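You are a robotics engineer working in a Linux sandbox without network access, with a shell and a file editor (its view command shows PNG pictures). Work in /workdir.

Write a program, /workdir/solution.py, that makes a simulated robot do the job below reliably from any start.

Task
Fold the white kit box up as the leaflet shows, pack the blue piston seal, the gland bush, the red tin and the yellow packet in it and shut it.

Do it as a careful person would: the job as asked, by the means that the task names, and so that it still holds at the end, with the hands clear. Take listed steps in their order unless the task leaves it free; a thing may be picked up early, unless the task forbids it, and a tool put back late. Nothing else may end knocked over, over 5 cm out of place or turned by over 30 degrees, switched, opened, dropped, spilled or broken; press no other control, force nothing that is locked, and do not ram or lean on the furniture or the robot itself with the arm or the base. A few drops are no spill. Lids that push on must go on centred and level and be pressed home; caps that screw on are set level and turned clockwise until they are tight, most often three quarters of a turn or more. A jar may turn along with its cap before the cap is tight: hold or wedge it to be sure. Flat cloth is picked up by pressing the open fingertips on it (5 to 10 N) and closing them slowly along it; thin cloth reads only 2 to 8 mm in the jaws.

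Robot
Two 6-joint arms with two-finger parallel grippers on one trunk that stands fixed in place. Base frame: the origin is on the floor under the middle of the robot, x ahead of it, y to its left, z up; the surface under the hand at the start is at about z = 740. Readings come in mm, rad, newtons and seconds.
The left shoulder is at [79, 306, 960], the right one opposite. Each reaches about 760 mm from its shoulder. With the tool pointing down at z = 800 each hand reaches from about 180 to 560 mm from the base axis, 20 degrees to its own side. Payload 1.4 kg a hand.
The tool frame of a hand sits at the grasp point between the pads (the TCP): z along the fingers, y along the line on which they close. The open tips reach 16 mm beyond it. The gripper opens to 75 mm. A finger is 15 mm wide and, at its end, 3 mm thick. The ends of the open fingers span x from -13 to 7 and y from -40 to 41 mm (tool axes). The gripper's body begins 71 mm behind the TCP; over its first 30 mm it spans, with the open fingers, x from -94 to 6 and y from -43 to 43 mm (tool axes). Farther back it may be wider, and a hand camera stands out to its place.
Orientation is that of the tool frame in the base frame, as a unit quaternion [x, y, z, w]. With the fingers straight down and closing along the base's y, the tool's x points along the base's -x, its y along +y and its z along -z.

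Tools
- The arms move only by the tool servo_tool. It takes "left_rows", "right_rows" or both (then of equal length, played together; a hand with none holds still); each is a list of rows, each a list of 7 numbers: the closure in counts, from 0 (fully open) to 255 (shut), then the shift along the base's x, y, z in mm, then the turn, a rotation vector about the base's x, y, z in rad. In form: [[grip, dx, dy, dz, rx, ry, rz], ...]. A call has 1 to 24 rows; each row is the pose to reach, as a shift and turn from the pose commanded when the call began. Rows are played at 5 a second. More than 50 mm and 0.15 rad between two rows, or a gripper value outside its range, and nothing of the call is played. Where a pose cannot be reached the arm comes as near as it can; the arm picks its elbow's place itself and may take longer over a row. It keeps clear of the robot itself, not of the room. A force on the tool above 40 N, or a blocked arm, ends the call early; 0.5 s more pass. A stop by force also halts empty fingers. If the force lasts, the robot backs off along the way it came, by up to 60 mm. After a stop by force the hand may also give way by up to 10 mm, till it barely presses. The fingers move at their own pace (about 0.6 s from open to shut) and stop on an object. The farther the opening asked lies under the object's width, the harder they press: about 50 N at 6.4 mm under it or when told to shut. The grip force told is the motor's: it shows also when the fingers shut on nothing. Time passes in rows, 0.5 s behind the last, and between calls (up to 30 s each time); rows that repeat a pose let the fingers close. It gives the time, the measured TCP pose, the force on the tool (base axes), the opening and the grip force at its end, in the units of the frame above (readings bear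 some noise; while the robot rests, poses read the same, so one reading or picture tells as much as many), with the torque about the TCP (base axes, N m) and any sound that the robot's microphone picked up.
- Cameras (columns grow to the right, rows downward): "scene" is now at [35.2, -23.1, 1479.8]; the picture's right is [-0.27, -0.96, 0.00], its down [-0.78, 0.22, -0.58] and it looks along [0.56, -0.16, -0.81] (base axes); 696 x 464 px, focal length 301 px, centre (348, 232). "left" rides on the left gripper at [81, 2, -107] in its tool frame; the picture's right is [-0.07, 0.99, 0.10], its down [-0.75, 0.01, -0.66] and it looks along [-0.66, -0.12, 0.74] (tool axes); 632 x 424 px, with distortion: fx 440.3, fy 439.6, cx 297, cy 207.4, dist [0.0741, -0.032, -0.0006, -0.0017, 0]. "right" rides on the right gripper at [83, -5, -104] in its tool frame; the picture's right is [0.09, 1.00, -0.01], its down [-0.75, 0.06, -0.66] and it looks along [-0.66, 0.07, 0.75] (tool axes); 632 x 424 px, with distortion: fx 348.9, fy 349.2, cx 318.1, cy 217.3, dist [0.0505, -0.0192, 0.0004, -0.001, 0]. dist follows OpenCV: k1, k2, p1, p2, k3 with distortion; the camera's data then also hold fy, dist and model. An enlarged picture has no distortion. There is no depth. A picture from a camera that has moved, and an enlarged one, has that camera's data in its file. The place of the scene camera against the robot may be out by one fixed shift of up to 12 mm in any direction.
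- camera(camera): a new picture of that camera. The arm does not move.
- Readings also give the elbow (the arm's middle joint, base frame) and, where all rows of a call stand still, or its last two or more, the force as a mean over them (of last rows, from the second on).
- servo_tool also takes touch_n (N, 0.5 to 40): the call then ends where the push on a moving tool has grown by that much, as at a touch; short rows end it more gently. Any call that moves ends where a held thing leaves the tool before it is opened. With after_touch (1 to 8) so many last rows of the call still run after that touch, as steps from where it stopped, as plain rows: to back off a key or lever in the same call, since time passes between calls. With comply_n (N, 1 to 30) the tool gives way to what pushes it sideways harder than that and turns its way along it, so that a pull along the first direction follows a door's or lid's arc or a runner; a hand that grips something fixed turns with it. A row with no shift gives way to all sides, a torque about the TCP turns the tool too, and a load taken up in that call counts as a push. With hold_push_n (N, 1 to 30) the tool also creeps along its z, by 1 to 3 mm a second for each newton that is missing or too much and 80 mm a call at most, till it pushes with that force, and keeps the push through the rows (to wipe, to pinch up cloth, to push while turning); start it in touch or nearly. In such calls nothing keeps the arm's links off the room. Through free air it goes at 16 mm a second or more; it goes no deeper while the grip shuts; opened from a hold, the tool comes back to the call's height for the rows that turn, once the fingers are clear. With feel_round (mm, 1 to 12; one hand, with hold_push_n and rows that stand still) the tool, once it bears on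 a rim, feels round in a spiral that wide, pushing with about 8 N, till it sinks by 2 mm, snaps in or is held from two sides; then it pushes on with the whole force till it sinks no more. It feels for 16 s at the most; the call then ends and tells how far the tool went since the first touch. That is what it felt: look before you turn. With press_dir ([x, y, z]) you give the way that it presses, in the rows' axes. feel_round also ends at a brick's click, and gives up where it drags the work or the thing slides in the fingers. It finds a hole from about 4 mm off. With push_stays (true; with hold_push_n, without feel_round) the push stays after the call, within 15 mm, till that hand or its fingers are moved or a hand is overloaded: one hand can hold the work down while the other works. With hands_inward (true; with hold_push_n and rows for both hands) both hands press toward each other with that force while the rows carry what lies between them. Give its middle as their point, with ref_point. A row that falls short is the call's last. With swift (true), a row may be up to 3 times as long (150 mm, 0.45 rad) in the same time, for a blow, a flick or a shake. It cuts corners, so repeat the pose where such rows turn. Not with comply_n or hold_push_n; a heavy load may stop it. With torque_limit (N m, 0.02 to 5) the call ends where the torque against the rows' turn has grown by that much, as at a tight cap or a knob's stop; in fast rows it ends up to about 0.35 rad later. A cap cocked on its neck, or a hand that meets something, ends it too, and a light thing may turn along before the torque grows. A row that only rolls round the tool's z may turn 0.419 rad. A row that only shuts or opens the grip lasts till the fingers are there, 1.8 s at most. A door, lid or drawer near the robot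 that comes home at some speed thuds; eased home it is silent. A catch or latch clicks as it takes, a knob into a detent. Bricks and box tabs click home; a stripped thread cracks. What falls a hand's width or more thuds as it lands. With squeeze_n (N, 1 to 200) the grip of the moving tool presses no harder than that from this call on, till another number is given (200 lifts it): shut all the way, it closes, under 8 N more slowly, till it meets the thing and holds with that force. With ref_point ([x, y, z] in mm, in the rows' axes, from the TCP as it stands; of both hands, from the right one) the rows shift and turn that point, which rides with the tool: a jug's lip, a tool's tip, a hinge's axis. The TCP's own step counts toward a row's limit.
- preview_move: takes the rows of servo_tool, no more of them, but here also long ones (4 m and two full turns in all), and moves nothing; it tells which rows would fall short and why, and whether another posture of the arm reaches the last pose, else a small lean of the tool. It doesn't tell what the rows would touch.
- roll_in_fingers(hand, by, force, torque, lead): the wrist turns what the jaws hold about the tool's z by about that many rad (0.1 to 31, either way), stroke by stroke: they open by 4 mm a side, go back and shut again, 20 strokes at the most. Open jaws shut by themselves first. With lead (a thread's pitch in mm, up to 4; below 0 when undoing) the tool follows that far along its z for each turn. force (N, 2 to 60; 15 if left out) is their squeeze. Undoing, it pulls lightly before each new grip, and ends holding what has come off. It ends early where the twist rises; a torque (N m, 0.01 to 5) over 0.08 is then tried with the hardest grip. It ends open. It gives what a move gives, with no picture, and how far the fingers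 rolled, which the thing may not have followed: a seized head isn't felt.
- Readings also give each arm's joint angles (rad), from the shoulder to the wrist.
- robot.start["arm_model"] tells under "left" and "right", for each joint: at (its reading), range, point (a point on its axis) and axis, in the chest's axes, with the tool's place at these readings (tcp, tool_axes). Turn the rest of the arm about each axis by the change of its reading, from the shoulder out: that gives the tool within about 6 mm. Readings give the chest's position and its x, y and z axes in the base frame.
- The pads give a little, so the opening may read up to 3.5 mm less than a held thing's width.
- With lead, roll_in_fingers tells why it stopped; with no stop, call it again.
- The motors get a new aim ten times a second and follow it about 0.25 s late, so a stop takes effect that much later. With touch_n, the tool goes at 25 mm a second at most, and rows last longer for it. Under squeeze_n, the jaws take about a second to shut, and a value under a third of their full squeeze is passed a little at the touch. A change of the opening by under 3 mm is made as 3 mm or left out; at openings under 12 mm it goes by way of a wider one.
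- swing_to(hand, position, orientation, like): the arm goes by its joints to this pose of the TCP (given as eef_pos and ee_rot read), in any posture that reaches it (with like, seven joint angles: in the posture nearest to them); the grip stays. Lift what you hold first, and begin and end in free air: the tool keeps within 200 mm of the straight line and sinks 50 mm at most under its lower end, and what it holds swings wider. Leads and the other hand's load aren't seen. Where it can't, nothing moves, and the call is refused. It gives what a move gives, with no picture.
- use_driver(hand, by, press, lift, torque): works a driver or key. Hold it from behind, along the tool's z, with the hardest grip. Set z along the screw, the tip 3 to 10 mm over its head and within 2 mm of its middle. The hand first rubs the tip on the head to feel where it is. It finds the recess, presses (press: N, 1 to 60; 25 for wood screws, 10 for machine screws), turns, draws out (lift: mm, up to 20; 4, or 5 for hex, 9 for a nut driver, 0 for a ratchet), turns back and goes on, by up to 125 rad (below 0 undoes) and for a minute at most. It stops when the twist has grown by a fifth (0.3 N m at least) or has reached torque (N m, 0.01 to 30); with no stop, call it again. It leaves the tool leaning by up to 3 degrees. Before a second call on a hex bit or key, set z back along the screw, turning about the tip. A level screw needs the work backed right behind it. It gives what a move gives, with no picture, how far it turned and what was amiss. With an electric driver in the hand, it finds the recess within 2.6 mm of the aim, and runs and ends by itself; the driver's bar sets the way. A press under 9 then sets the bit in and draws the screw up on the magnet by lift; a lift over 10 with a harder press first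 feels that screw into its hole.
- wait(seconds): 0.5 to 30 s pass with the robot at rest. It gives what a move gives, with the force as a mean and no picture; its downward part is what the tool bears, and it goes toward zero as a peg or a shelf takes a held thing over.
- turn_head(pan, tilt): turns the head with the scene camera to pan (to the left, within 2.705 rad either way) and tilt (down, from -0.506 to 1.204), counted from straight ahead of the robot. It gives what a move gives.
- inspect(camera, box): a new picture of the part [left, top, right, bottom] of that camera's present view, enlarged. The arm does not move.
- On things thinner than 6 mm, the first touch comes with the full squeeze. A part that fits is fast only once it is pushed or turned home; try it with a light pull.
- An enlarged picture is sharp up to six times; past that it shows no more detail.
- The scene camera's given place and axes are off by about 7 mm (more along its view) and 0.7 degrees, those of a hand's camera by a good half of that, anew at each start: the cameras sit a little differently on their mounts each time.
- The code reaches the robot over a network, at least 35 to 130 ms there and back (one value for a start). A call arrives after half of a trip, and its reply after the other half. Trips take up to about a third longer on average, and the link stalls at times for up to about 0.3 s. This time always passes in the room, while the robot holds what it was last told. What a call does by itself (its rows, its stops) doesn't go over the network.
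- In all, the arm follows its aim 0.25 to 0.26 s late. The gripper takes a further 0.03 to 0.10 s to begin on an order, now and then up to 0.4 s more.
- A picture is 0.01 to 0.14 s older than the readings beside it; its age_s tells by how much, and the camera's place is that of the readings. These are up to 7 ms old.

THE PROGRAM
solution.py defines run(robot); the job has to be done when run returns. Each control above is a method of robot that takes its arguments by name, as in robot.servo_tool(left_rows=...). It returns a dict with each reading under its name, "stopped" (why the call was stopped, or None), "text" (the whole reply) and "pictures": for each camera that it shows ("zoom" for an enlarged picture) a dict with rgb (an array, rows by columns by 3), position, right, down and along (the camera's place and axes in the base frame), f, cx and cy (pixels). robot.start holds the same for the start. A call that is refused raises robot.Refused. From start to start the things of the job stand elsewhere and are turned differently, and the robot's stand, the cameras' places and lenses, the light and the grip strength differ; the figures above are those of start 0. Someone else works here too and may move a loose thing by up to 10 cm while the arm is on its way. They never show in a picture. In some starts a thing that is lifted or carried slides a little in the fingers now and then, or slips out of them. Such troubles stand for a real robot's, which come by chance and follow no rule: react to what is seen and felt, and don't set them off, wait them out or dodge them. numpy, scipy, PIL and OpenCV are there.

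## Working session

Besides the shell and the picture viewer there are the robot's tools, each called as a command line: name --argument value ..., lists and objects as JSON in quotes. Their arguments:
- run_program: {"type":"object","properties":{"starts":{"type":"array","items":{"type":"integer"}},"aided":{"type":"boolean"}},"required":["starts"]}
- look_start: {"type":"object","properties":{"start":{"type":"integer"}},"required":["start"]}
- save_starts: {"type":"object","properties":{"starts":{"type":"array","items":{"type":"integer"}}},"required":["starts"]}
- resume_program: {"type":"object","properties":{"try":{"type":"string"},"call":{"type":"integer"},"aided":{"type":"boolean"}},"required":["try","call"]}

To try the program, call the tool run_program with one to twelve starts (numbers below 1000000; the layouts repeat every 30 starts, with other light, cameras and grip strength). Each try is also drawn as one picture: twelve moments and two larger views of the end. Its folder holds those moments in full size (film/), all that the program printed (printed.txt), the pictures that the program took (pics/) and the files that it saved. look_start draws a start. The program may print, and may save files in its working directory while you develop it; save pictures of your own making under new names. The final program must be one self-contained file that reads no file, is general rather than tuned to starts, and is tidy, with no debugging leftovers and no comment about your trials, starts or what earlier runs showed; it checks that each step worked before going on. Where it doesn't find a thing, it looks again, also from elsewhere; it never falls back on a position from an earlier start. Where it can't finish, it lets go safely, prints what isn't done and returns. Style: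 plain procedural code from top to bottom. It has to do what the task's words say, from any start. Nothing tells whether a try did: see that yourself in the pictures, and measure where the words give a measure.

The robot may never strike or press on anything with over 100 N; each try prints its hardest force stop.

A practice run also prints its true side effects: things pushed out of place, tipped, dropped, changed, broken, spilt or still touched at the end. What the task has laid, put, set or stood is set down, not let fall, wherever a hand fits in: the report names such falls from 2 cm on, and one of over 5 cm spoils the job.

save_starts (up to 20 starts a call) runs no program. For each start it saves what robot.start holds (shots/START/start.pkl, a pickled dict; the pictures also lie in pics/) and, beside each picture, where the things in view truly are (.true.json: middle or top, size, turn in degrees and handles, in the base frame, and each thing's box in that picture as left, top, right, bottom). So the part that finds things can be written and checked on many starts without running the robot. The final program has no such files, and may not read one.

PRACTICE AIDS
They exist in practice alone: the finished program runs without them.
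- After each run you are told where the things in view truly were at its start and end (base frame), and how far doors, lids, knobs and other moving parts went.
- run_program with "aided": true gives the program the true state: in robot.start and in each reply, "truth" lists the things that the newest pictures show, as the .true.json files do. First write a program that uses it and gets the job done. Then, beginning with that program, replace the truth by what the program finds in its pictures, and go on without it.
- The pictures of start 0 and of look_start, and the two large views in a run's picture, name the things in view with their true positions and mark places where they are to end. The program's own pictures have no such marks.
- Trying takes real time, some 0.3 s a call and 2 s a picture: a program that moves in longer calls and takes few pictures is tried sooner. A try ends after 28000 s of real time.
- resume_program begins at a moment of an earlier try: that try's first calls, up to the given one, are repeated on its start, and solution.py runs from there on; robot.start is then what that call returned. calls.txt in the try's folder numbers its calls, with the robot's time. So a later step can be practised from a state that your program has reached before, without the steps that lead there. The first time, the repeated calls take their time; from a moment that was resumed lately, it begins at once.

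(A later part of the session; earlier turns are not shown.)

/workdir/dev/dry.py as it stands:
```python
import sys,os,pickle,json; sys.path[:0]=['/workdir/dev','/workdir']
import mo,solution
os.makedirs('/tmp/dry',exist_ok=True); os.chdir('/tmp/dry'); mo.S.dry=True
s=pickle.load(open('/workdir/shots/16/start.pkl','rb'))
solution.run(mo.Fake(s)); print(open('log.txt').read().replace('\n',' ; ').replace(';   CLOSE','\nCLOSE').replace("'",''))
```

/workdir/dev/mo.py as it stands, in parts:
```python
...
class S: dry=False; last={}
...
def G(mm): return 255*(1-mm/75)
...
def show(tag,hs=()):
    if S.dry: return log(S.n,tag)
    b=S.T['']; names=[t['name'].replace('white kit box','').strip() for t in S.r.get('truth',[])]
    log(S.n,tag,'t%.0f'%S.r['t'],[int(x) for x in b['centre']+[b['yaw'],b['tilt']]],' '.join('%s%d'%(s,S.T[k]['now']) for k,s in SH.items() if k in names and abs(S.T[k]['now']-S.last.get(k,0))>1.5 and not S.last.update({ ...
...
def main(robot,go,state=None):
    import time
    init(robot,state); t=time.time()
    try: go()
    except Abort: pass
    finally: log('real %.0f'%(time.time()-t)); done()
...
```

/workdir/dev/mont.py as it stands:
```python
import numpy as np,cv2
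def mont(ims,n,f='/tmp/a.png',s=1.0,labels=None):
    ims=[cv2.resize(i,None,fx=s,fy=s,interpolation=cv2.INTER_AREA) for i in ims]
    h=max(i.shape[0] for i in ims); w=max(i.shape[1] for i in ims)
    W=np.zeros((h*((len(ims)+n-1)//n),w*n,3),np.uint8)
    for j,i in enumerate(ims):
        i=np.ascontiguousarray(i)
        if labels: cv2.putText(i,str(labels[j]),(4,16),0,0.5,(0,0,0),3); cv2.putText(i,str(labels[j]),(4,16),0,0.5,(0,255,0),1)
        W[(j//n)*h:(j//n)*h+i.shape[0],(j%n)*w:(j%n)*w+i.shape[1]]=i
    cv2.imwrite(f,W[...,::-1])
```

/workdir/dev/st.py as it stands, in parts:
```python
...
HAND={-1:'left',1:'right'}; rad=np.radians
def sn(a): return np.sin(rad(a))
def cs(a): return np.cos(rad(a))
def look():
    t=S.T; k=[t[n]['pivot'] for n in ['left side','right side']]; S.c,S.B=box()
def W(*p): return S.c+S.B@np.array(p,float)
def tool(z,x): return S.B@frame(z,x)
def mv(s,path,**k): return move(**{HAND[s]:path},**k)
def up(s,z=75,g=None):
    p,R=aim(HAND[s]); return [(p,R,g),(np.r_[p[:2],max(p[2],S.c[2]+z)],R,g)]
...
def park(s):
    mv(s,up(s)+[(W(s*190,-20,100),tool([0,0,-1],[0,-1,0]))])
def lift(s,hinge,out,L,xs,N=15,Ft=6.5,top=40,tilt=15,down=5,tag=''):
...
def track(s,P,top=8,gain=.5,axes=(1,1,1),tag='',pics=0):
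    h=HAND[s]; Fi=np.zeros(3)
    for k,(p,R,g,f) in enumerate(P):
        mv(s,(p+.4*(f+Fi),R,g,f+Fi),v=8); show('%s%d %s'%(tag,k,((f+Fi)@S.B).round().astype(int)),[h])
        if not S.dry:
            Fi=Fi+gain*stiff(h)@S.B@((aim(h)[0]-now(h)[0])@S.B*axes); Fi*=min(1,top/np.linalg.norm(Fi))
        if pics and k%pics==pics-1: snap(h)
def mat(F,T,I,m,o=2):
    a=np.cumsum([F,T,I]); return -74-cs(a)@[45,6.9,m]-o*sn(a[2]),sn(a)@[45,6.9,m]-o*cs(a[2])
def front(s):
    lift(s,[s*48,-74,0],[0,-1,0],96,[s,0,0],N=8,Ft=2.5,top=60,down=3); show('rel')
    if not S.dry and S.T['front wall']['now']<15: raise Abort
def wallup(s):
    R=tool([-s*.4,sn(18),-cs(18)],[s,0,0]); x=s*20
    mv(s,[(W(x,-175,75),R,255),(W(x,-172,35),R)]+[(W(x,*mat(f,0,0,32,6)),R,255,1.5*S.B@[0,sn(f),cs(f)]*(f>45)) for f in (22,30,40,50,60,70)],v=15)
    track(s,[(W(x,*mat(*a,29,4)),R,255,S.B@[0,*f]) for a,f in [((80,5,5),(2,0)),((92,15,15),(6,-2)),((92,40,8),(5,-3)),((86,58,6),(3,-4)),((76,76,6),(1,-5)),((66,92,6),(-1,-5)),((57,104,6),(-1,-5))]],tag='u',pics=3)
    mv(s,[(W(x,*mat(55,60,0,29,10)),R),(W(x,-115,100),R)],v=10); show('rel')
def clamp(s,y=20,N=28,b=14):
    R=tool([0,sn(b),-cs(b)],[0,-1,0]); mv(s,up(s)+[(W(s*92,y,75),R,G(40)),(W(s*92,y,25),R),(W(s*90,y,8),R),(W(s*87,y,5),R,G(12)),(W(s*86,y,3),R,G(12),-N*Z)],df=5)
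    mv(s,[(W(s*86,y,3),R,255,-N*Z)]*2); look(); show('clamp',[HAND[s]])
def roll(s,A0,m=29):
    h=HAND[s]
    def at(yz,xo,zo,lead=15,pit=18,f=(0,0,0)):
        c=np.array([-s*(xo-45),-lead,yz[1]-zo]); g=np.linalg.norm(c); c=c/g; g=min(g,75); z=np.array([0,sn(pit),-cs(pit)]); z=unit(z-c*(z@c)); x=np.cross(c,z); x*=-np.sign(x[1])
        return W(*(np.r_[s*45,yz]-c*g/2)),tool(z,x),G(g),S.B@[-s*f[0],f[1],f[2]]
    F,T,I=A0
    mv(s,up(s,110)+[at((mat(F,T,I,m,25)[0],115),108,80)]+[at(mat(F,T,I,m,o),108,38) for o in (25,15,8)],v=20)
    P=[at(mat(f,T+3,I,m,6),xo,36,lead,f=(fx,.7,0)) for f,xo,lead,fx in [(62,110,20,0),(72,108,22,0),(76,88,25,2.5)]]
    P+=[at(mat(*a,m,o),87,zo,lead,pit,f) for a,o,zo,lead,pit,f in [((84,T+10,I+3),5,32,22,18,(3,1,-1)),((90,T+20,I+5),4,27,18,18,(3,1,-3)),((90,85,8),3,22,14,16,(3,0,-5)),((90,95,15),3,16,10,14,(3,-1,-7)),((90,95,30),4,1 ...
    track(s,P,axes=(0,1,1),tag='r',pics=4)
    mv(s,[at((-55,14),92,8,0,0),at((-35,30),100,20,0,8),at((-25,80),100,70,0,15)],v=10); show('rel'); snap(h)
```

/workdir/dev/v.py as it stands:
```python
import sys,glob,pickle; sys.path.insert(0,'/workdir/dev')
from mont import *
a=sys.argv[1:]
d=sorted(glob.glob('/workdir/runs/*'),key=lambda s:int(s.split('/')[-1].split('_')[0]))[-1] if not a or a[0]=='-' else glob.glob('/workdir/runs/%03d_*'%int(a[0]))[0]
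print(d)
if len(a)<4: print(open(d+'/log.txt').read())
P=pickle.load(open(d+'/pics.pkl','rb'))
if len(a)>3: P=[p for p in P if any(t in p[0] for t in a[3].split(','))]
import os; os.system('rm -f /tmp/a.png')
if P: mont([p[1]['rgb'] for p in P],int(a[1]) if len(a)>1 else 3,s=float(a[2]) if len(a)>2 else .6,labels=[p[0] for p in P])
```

```bash
cd /workdir
python3 - <<'E'
s=open('/workdir/dev/st.py').read()
a=s.index('def front(s)'); b=s.index('def clamp')
s=s[:a]+'''def front(s):
    lift(s,[s*48,-74,0],[0,-1,0],96,[s,0,0],N=13,Ft=3.5,top=28); show('rel')
    if not S.dry and sum(S.T[k]['now'] for k in ['front wall','wall top','inner wall'])<12: raise Abort
def carry(s):
    x=s*25; T=lambda t:tool([-s*.4,sn(t),-cs(t)],[s,0,0]); R=T(20)
    g=lambda f,t,d=18:W(x,-74-45*cs(f)-d*sn(t),45*sn(f)+d*cs(t))
    mv(s,[(W(x,-152,70),R,G(60)),(W(x,-152,17),R),(W(x,-140,17),R,G(45)),(g(0,20),R,G(20)),(g(0,20),R,G(8))],v=20); show('near',[HAND[s]])
    mv(s,[(g(0,20),R,255)]*2); show('grip',list(S.arm))
    mv(s,[(g(f,t),T(t),255,S.B@[0,k*sn(f),k*cs(f)]) for f,t,k in [(20,20,5),(40,17,5),(60,10,4),(88,0,4),(88,0,4)]],v=6); show('carried',[HAND[s]])
    mv(s,[(g(88,0),T(0)),(g(60,0),T(10),G(30)),(g(60,0)+50*Z,T(19),G(30))],v=15); show('rel')
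'''+s[b:]
open('/workdir/dev/st.py','w').write(s)
E
cat > solution.py <<'E'
import sys; sys.path.insert(0,'/workdir/dev')
from st import *
def run(robot): main(robot,go,('037_start16',39))
def go():
    look(); front(-1); carry(-1); A=(43,25,0) if S.dry else [S.T[k]['now'] for k in ['front wall','wall top','inner wall']]; park(-1); clamp(1,10); roll(-1,A)
E
python3 dev/dry.py | grep -o 'CLOSE[^;]*\|IK[^;]*'
```

```text
CLOSE 52 (body, (19, cam, 12)) 
```

```bash
cd /workdir && python3 - <<'E'
s=open('/workdir/dev/st.py').read()
s=s.replace("[at((mat(F,T,I,m,25)[0],115),108,80)]+[at(mat(F,T,I,m,o),108,38) for o in (25,15,8)]","[at((mat(F,T,I,m,22)[0],115),108,85,15,10)]+[at(mat(F,T,I,m,o),108,30,15,12) for o in (22,15,8)]")
open('/workdir/dev/st.py','w').write(s)
E
python3 dev/dry.py | grep -o 'CLOSE[^;]*\|IK[^;]*'
```

```text
(no output)
```

resume_program --try "037_start16" --call 39 --aided true

```text
start 16: the program ran to its end; ended at 190 s after 32 calls; force stops 0; side effects: sk box is still touched; sk box right side is still touched; picture: runs/038_start16/film.png
truly, at the start (base frame, mm): white kit box middle [361.0, 7.0, 735.0], turned -92.0 degrees; blue piston seal middle [283.0, 229.0, 742.0], turned 62.0 degrees; white kit box inside top [363.0, 7.0, 737.0], turned -92.0 degrees; gland bush middle [517.0, 226.0, 742.0], turned -103.0 degrees; red tin middle [344.0, -291.0, 743.0], turned -123.0 degrees; yellow packet middle [295.0, -184.0, 743.0], turned -99.0 degrees; white kit box left front ear middle [266.0, 120.0, 735.0], turned to -0.0 degrees (shut 90.0, open 0.0); white kit box right side middle [357.0, -102.0, 735.0], turned to 0.0 degrees (shut 90.0, open 0.0); white kit box left side middle [365.0, 116.0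, 735.0], turned to 0.0 degrees (shut 90.0, open 0.0); white kit box right front ear middle [257.0, -98.0, 735.0], turned to -0.0 degrees (shut 90.0, open 0.0); white kit box front wall middle [264.0, 11.0, 735.0], turned to -0.0 degrees (shut 90.0, open 0.0); white kit box wall top middle [238.0, 12.0, 735.0], turned to -0.0 degrees (shut 90.0, open 0.0); white kit box right back ear middle [453.0, -106.0, 735.0], turned to 0.0 degrees (shut 90.0, open 0.0); white kit box inner wall middle [213.0, 13.0, 735.0], turned to 0.0 degrees (shut 90.0, open 0.0); white kit box left back ear middle [461.0, 112.0, 735.0], turned to 0.0 degrees (shut 90.0, open 0.0); white kit box back wall middle [458.0, 3.0, 735.0], turned to -0.0 degrees (shut 90.0, open 0.0)
truly, at the end (base frame, mm): white kit box middle [433.0, -2.0, 735.0], turned -90.0 degrees; blue piston seal middle [283.0, 229.0, 742.0], turned 62.0 degrees; white kit box inside top [435.0, -2.0, 737.0], turned -90.0 degrees; gland bush middle [517.0, 226.0, 742.0], turned -103.0 degrees; red tin middle [344.0, -291.0, 743.0], turned -123.0 degrees; yellow packet middle [295.0, -184.0, 743.0], turned -99.0 degrees; white kit box right side middle [433.0, -88.0, 758.0], turned to 90.0 degrees (shut 90.0, open 0.0); white kit box left side middle [433.0, 91.0, 757.0], turned to 74.0 degrees (shut 90.0, open 0.0); white kit box right back ear middle [504.0, -63.0, 758.0], turned to 89.3 degrees (shut 90.0, open 0.0); white kit box left front ear middle [361.0, 63.0, 765.0], turned to 87.9 degrees (shut 90.0, open 0.0); white kit box right front ear middle [362.0, -60.0, 758.0], turned to 89.4 degrees (shut 90.0, open 0.0); white kit box inner wall middle [349.0, -2.0, 792.0], turned to 30.5 degrees (shut 90.0, open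 0.0); white kit box left back ear middle [504.0, 66.0, 764.0], turned to 90.0 degrees (shut 90.0, open 0.0); white kit box wall top middle [332.0, -2.0, 773.0], turned to 56.1 degrees (shut 90.0, open 0.0); white kit box back wall middle [530.0, -2.0, 735.0], turned to 0.0 degrees (shut 90.0, open 0.0); white kit box right lid wing middle [624.0, -101.0, 735.0], turned to 0.0 degrees (shut 90.0, open 0.0)
truly, parts that move: white kit box left front ear turns from 90 (shut) to 0 (open) degrees: -0 at the start, -0 to 90 on the way, 87.9 at the end; white kit box right side turns from 90 (shut) to 0 (open) degrees: 0 at the start, 0 to 90.1 on the way, 90 at the end; white kit box left side turns from 90 (shut) to 0 (open) degrees: 0 at the start, 0 to 92 on the way, 74 at the end; white kit box right front ear turns from 90 (shut) to 0 (open) degrees: -0 at the start, -0 to 90 on the way, 89.4 at the end; white kit box front wall turns from 90 (shut) to 0 (open) degrees: -0 at the start, -0 to 90.6 on the way, 51 at the end; white kit box wall top turns from 90 (shut) to 0 (open) degrees: -0 at the start, -0 to 98.3 on the way, 56.1 at the end; white kit box right back ear turns from 90 (shut) to 0 (open) degrees: 0 at the start, 0 to 89.4 on the way, 89.3 at the end; white kit box inner wall turns from 90 (shut) to 0 (open) degrees: 0 at the start, -2 to 61 on the way, 30.5 at the end
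```

```bash
cd /workdir && python3 dev/v.py - 4 .42
```

```text
/workdir/runs/038_start16
42 lift t140 [436, 4, 735, -92, 0] L73 R73 LF88 RF89 LB90 RB89 T27 I2 | l err [ 61.  -20.4  24.4] F [-0.8 -1.  -1.6] g18.8
43 rel t142 [436, 4, 735, -92, 0] 
STOP 44 stopped in row 10 (left hand): the held thing left the tool; the commanded pose is now the measured one
45 near t146 [437, 4, 735, -92, 0] T49 I12 | l err [-3.7  2.6 -0.9] F [-2.3  2.4  2.1] g7.2
46 grip t147 [437, 4, 735, -92, 0] T54 I14 | l err [-0.3  2.3  0.3] F [-3.5  1.6  3.6] g2.3 | r err [ -6.5  -4.8 -10.7] F [ 1.5 -0.2 25. ] g0.0
47 carried t151 [437, 4, 735, -92, 0] F78 T15 I-2 | l err [-3.1  3.3 -0.8] F [-4.9  1.1  0.4] g2.3
48 rel t153 [437, 4, 735, -92, 0] F37 T28 I4
52 clamp t169 [437, 0, 735, -92, 0] R89 | r err [-11.8  -5.2 -12.7] F [ 0.2 -0.2 28.8] g2.9
54 r0 [0 1 0] t175 [437, -1, 735, -92, 0] F57 T40 I7 | l err [-1.7 -0.4 -0.2] F [-2.5  0.2  0.7] g74.5
55 r1 [0 1 0] t176 [437, -1, 735, -92, 0] F66 | l err [-0.9 -0.1 -1.1] F [-2.3  0.5  0.4] g74.5
56 r2 [2 1 0] t177 [437, -1, 735, -92, 0] L92 F67 | l err [-1.6 -0.7  2.1] F [-4.8  2.2  2. ] g65.8
57 r3 [ 3  1 -1] t178 [437, -1, 735, -92, 0] F77 T46 | l err [-1.  -0.5  0.8] F [-3.7  2.3  1.7] g65.0
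59 r4 [ 3  1 -4] t179 [437, -1, 735, -92, 0] F84 T55 I11 | l err [-0.6  0.3 -1.3] F [-1.9  1.   3.1] g61.2
60 r5 [ 3  0 -5] t180 [437, -1, 735, -92, 0] L89 F90 T87 I13 | l err [-1.9  0.9 -2. ] F [-1.2  4.5  5.2] g49.6
61 r6 [ 3 -1 -7] t181 [437, -1, 735, -92, 0] T98 I17 | l err [-1.  -0.8 -0.5] F [2.8 2.5 5.3] g49.6
62 r7 [ 3 -2 -7] t182 [437, -1, 735, -92, 0] I24 | l err [ 5.7 -2.2 -0.3] F [4.  1.9 4.3] g46.7
64 r8 [ 3 -4 -5] t183 [437, -1, 735, -92, 0] I28 | l err [ 5.8 -1.9  1.5] F [6.1 2.9 3.3] g47.0
65 r9 [ 3 -6 -4] t184 [436, -1, 735, -92, 0] I35 | l err [ 3.6 -2.2  3.5] F [4.4 3.  4.6] g47.0
66 r10 [ 3 -7 -5] t185 [435, -1, 735, -91, 0] I57 | l err [-1.7 -2.3  0.5] F [6.3 3.2 5.4] g44.1
67 r11 [ 3 -7 -5] t186 [435, -1, 735, -91, 0]  | l err [ 1.3 -3.   1.1] F [5.2 3.7 6. ] g44.1
69 r12 [ 3 -8 -6] t187 [433, -2, 735, -90, 0] F88 I61 | l err [ 1.8 -4.9  0.3] F [8.1 4.3 6.1] g44.1
70 rel t190 [433, -2, 735, -90, 0] L74 F51 T56 I30
real 106
calls 71
```

View /tmp/a.png

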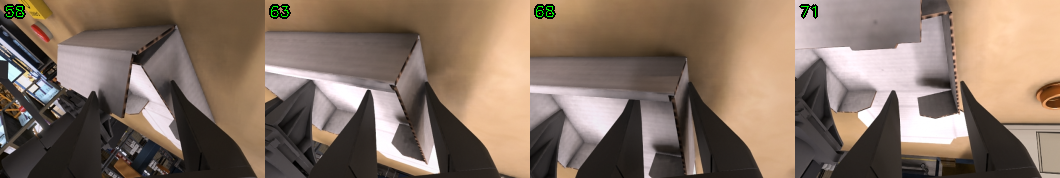

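```bash
cd /workdir
python3 - <<'E'
s=open('/workdir/dev/st.py').read()
s=s.replace("def roll(s,A0,m=29):","def roll(s,A0,m=29,k0=0):").replace("    mv(s,up(s,110)+[at((mat","    if not k0: mv(s,up(s,110)+[at((mat")
s=s.replace("((90,90,82),8,6,0,0,(3,-7,-5)),((90,90,90),8,6,0,0,(3,-8,-5))]]","((90,80,85),6,7,0,2,(3,-8,-1)),((90,65,105),5,9,0,2,(3,-9,2)),((90,60,115),4,10,0,2,(3,-10,4)),((90,60,120),4,10,0,2,(3,-11,5)),((90,75,107),4,9,0,2,(3,-11,0)),((90,90,92),4,7,0,2,(3,-11,-4)),((90,100,82),4,5,0,2,(3,-11,-8))]]").replace("track(s,P,axes=(0,1,1)","track(s,P[k0:],top=3,axes=(0,1,1)")
open('/workdir/dev/st.py','w').write(s)
E
cat > solution.py <<'E'
import sys; sys.path.insert(0,'/workdir/dev')
from st import *
def run(robot): main(robot,go,('038_start16',66))
def go():
    look(); roll(-1,(43,25,0),k0=11)
E
```

```text
(no output)
```

resume_program --try "038_start16" --call 66 --aided true

```text
start 16: the program ran to its end; ended at 195 s after 10 calls; force stops 0; side effects: sk box is still touched; sk box right side is still touched; picture: runs/039_start16/film.png
truly, at the start (base frame, mm): white kit box middle [361.0, 7.0, 735.0], turned -92.0 degrees; blue piston seal middle [283.0, 229.0, 742.0], turned 62.0 degrees; white kit box inside top [363.0, 7.0, 737.0], turned -92.0 degrees; gland bush middle [517.0, 226.0, 742.0], turned -103.0 degrees; red tin middle [344.0, -291.0, 743.0], turned -123.0 degrees; yellow packet middle [295.0, -184.0, 743.0], turned -99.0 degrees; white kit box left front ear middle [266.0, 120.0, 735.0], turned to -0.0 degrees (shut 90.0, open 0.0); white kit box right side middle [357.0, -102.0, 735.0], turned to 0.0 degrees (shut 90.0, open 0.0); white kit box left side middle [365.0, 116.0, 735.0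], turned to 0.0 degrees (shut 90.0, open 0.0); white kit box right front ear middle [257.0, -98.0, 735.0], turned to -0.0 degrees (shut 90.0, open 0.0); white kit box front wall middle [264.0, 11.0, 735.0], turned to -0.0 degrees (shut 90.0, open 0.0); white kit box wall top middle [238.0, 12.0, 735.0], turned to -0.0 degrees (shut 90.0, open 0.0); white kit box right back ear middle [453.0, -106.0, 735.0], turned to 0.0 degrees (shut 90.0, open 0.0); white kit box inner wall middle [213.0, 13.0, 735.0], turned to 0.0 degrees (shut 90.0, open 0.0); white kit box left back ear middle [461.0, 112.0, 735.0], turned to 0.0 degrees (shut 90.0, open 0.0); white kit box back wall middle [458.0, 3.0, 735.0], turned to -0.0 degrees (shut 90.0, open 0.0)
truly, at the end (base frame, mm): white kit box middle [424.0, -5.0, 735.0], turned -86.0 degrees; blue piston seal middle [283.0, 229.0, 742.0], turned 62.0 degrees; white kit box inside top [426.0, -5.0, 737.0], turned -86.0 degrees; gland bush middle [517.0, 226.0, 742.0], turned -103.0 degrees; red tin middle [344.0, -291.0, 743.0], turned -123.0 degrees; yellow packet middle [295.0, -184.0, 743.0], turned -99.0 degrees; white kit box right side middle [430.0, -91.0, 758.0], turned to 90.1 degrees (shut 90.0, open 0.0); white kit box left side middle [418.0, 87.0, 757.0], turned to 74.0 degrees (shut 90.0, open 0.0); white kit box right back ear middle [499.0, -61.0, 757.0], turned to 89.3 degrees (shut 90.0, open 0.0); white kit box right front ear middle [357.0, -67.0, 758.0], turned to 89.5 degrees (shut 90.0, open 0.0); white kit box left front ear middle [349.0, 55.0, 765.0], turned to 88.4 degrees (shut 90.0, open 0.0); white kit box left back ear middle [490.0, 68.0, 764.0], turned to 90.0 degrees (shut 90.0, open 0.0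); white kit box inner wall middle [341.0, -11.0, 790.0], turned to 33.9 degrees (shut 90.0, open 0.0); white kit box back wall middle [521.0, 1.0, 735.0], turned to 0.0 degrees (shut 90.0, open 0.0); white kit box wall top middle [323.0, -12.0, 773.0], turned to 56.5 degrees (shut 90.0, open 0.0); white kit box right lid wing middle [621.0, -91.0, 735.0], turned to 0.0 degrees (shut 90.0, open 0.0)
truly, parts that move: white kit box left front ear turns from 90 (shut) to 0 (open) degrees: -0 at the start, -0 to 90 on the way, 88.4 at the end; white kit box right side turns from 90 (shut) to 0 (open) degrees: 0 at the start, 0 to 90.1 on the way, 90.1 at the end; white kit box left side turns from 90 (shut) to 0 (open) degrees: 0 at the start, 0 to 92 on the way, 74 at the end; white kit box right front ear turns from 90 (shut) to 0 (open) degrees: -0 at the start, -0 to 90 on the way, 89.5 at the end; white kit box front wall turns from 90 (shut) to 0 (open) degrees: -0 at the start, -0 to 90.6 on the way, 50.9 at the end; white kit box wall top turns from 90 (shut) to 0 (open) degrees: -0 at the start, -0 to 98.3 on the way, 56.5 at the end; white kit box right back ear turns from 90 (shut) to 0 (open) degrees: 0 at the start, 0 to 89.4 on the way, 89.3 at the end; white kit box inner wall turns from 90 (shut) to 0 (open) degrees: 0 at the start, -2 to 61.4 on the way, 33.9 at the end
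```

```bash
cd /workdir && python3 dev/v.py - 4 .42
```

```text
/workdir/runs/039_start16
67 r0 [ 3 -8 -1] t186 [431, -3, 735, -89, 0] L90 R90 LF89 RF89 LB90 RB89 F89 T97 I60 | l err [-4.7 -4.1  1.7] F [5.7 3.4 0.3] g44.1
68 r1 [ 3 -9  1] t187 [428, -4, 735, -88, 0]  | l err [-7.9 -7.1  6.9] F [8.5 2.2 0.6] g44.1
69 r2 [ 4 -9  1] t188 [427, -4, 735, -87, 0]  | l err [-6.  -7.5  8.3] F [6.8 2.7 1.5] g44.1
70 r3 [  4 -10   2] t188 [425, -5, 735, -86, 0]  | l err [-6.7 -8.9  9.8] F [10.9  1.7  1.9] g44.1
72 r4 [  4 -10  -3] t190 [425, -5, 735, -86, 0]  | l err [-6.6 -8.9 10.7] F [7.3 4.  6. ] g44.1
73 r5 [  4 -10  -7] t191 [425, -5, 735, -86, 0]  | l err [-3.1 -8.3  4.2] F [9.1 3.4 7.7] g44.1
74 r6 [  4 -10 -11] t192 [424, -5, 735, -86, 0]  | l err [-2.3 -6.7 -2.6] F [12.4  1.3 13.6] g43.8
75 rel t195 [424, -5, 735, -86, 0] L74 F50 T56 I33
real 24
calls 76
```

```bash
cd /workdir && ls dev runs | head -80
```

```text
dev:
H.npy
__pycache__
bx.py
col.py
dry.py
hs.py
kin.py
mo.py
mont.py
opt.py
shape.py
st.py
v.py
vis0.py

runs:
003_start0
004_start16
005_start16
006_start16
007_start16
008_start16
009_start16
010_start16
011_start16
012_start16
013_start16
014_start16
015_start16
016_start16
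017_start16
018_start16
019_start16
020_start16
021_start16
022_start16
023_start16
024_start16
025_start16
026_start16
027_start16
028_start16
029_start16
030_start16
031_start16
032_start16
033_start16
034_start16
035_start16
036_start16
037_start16
038_start16
039_start16
```

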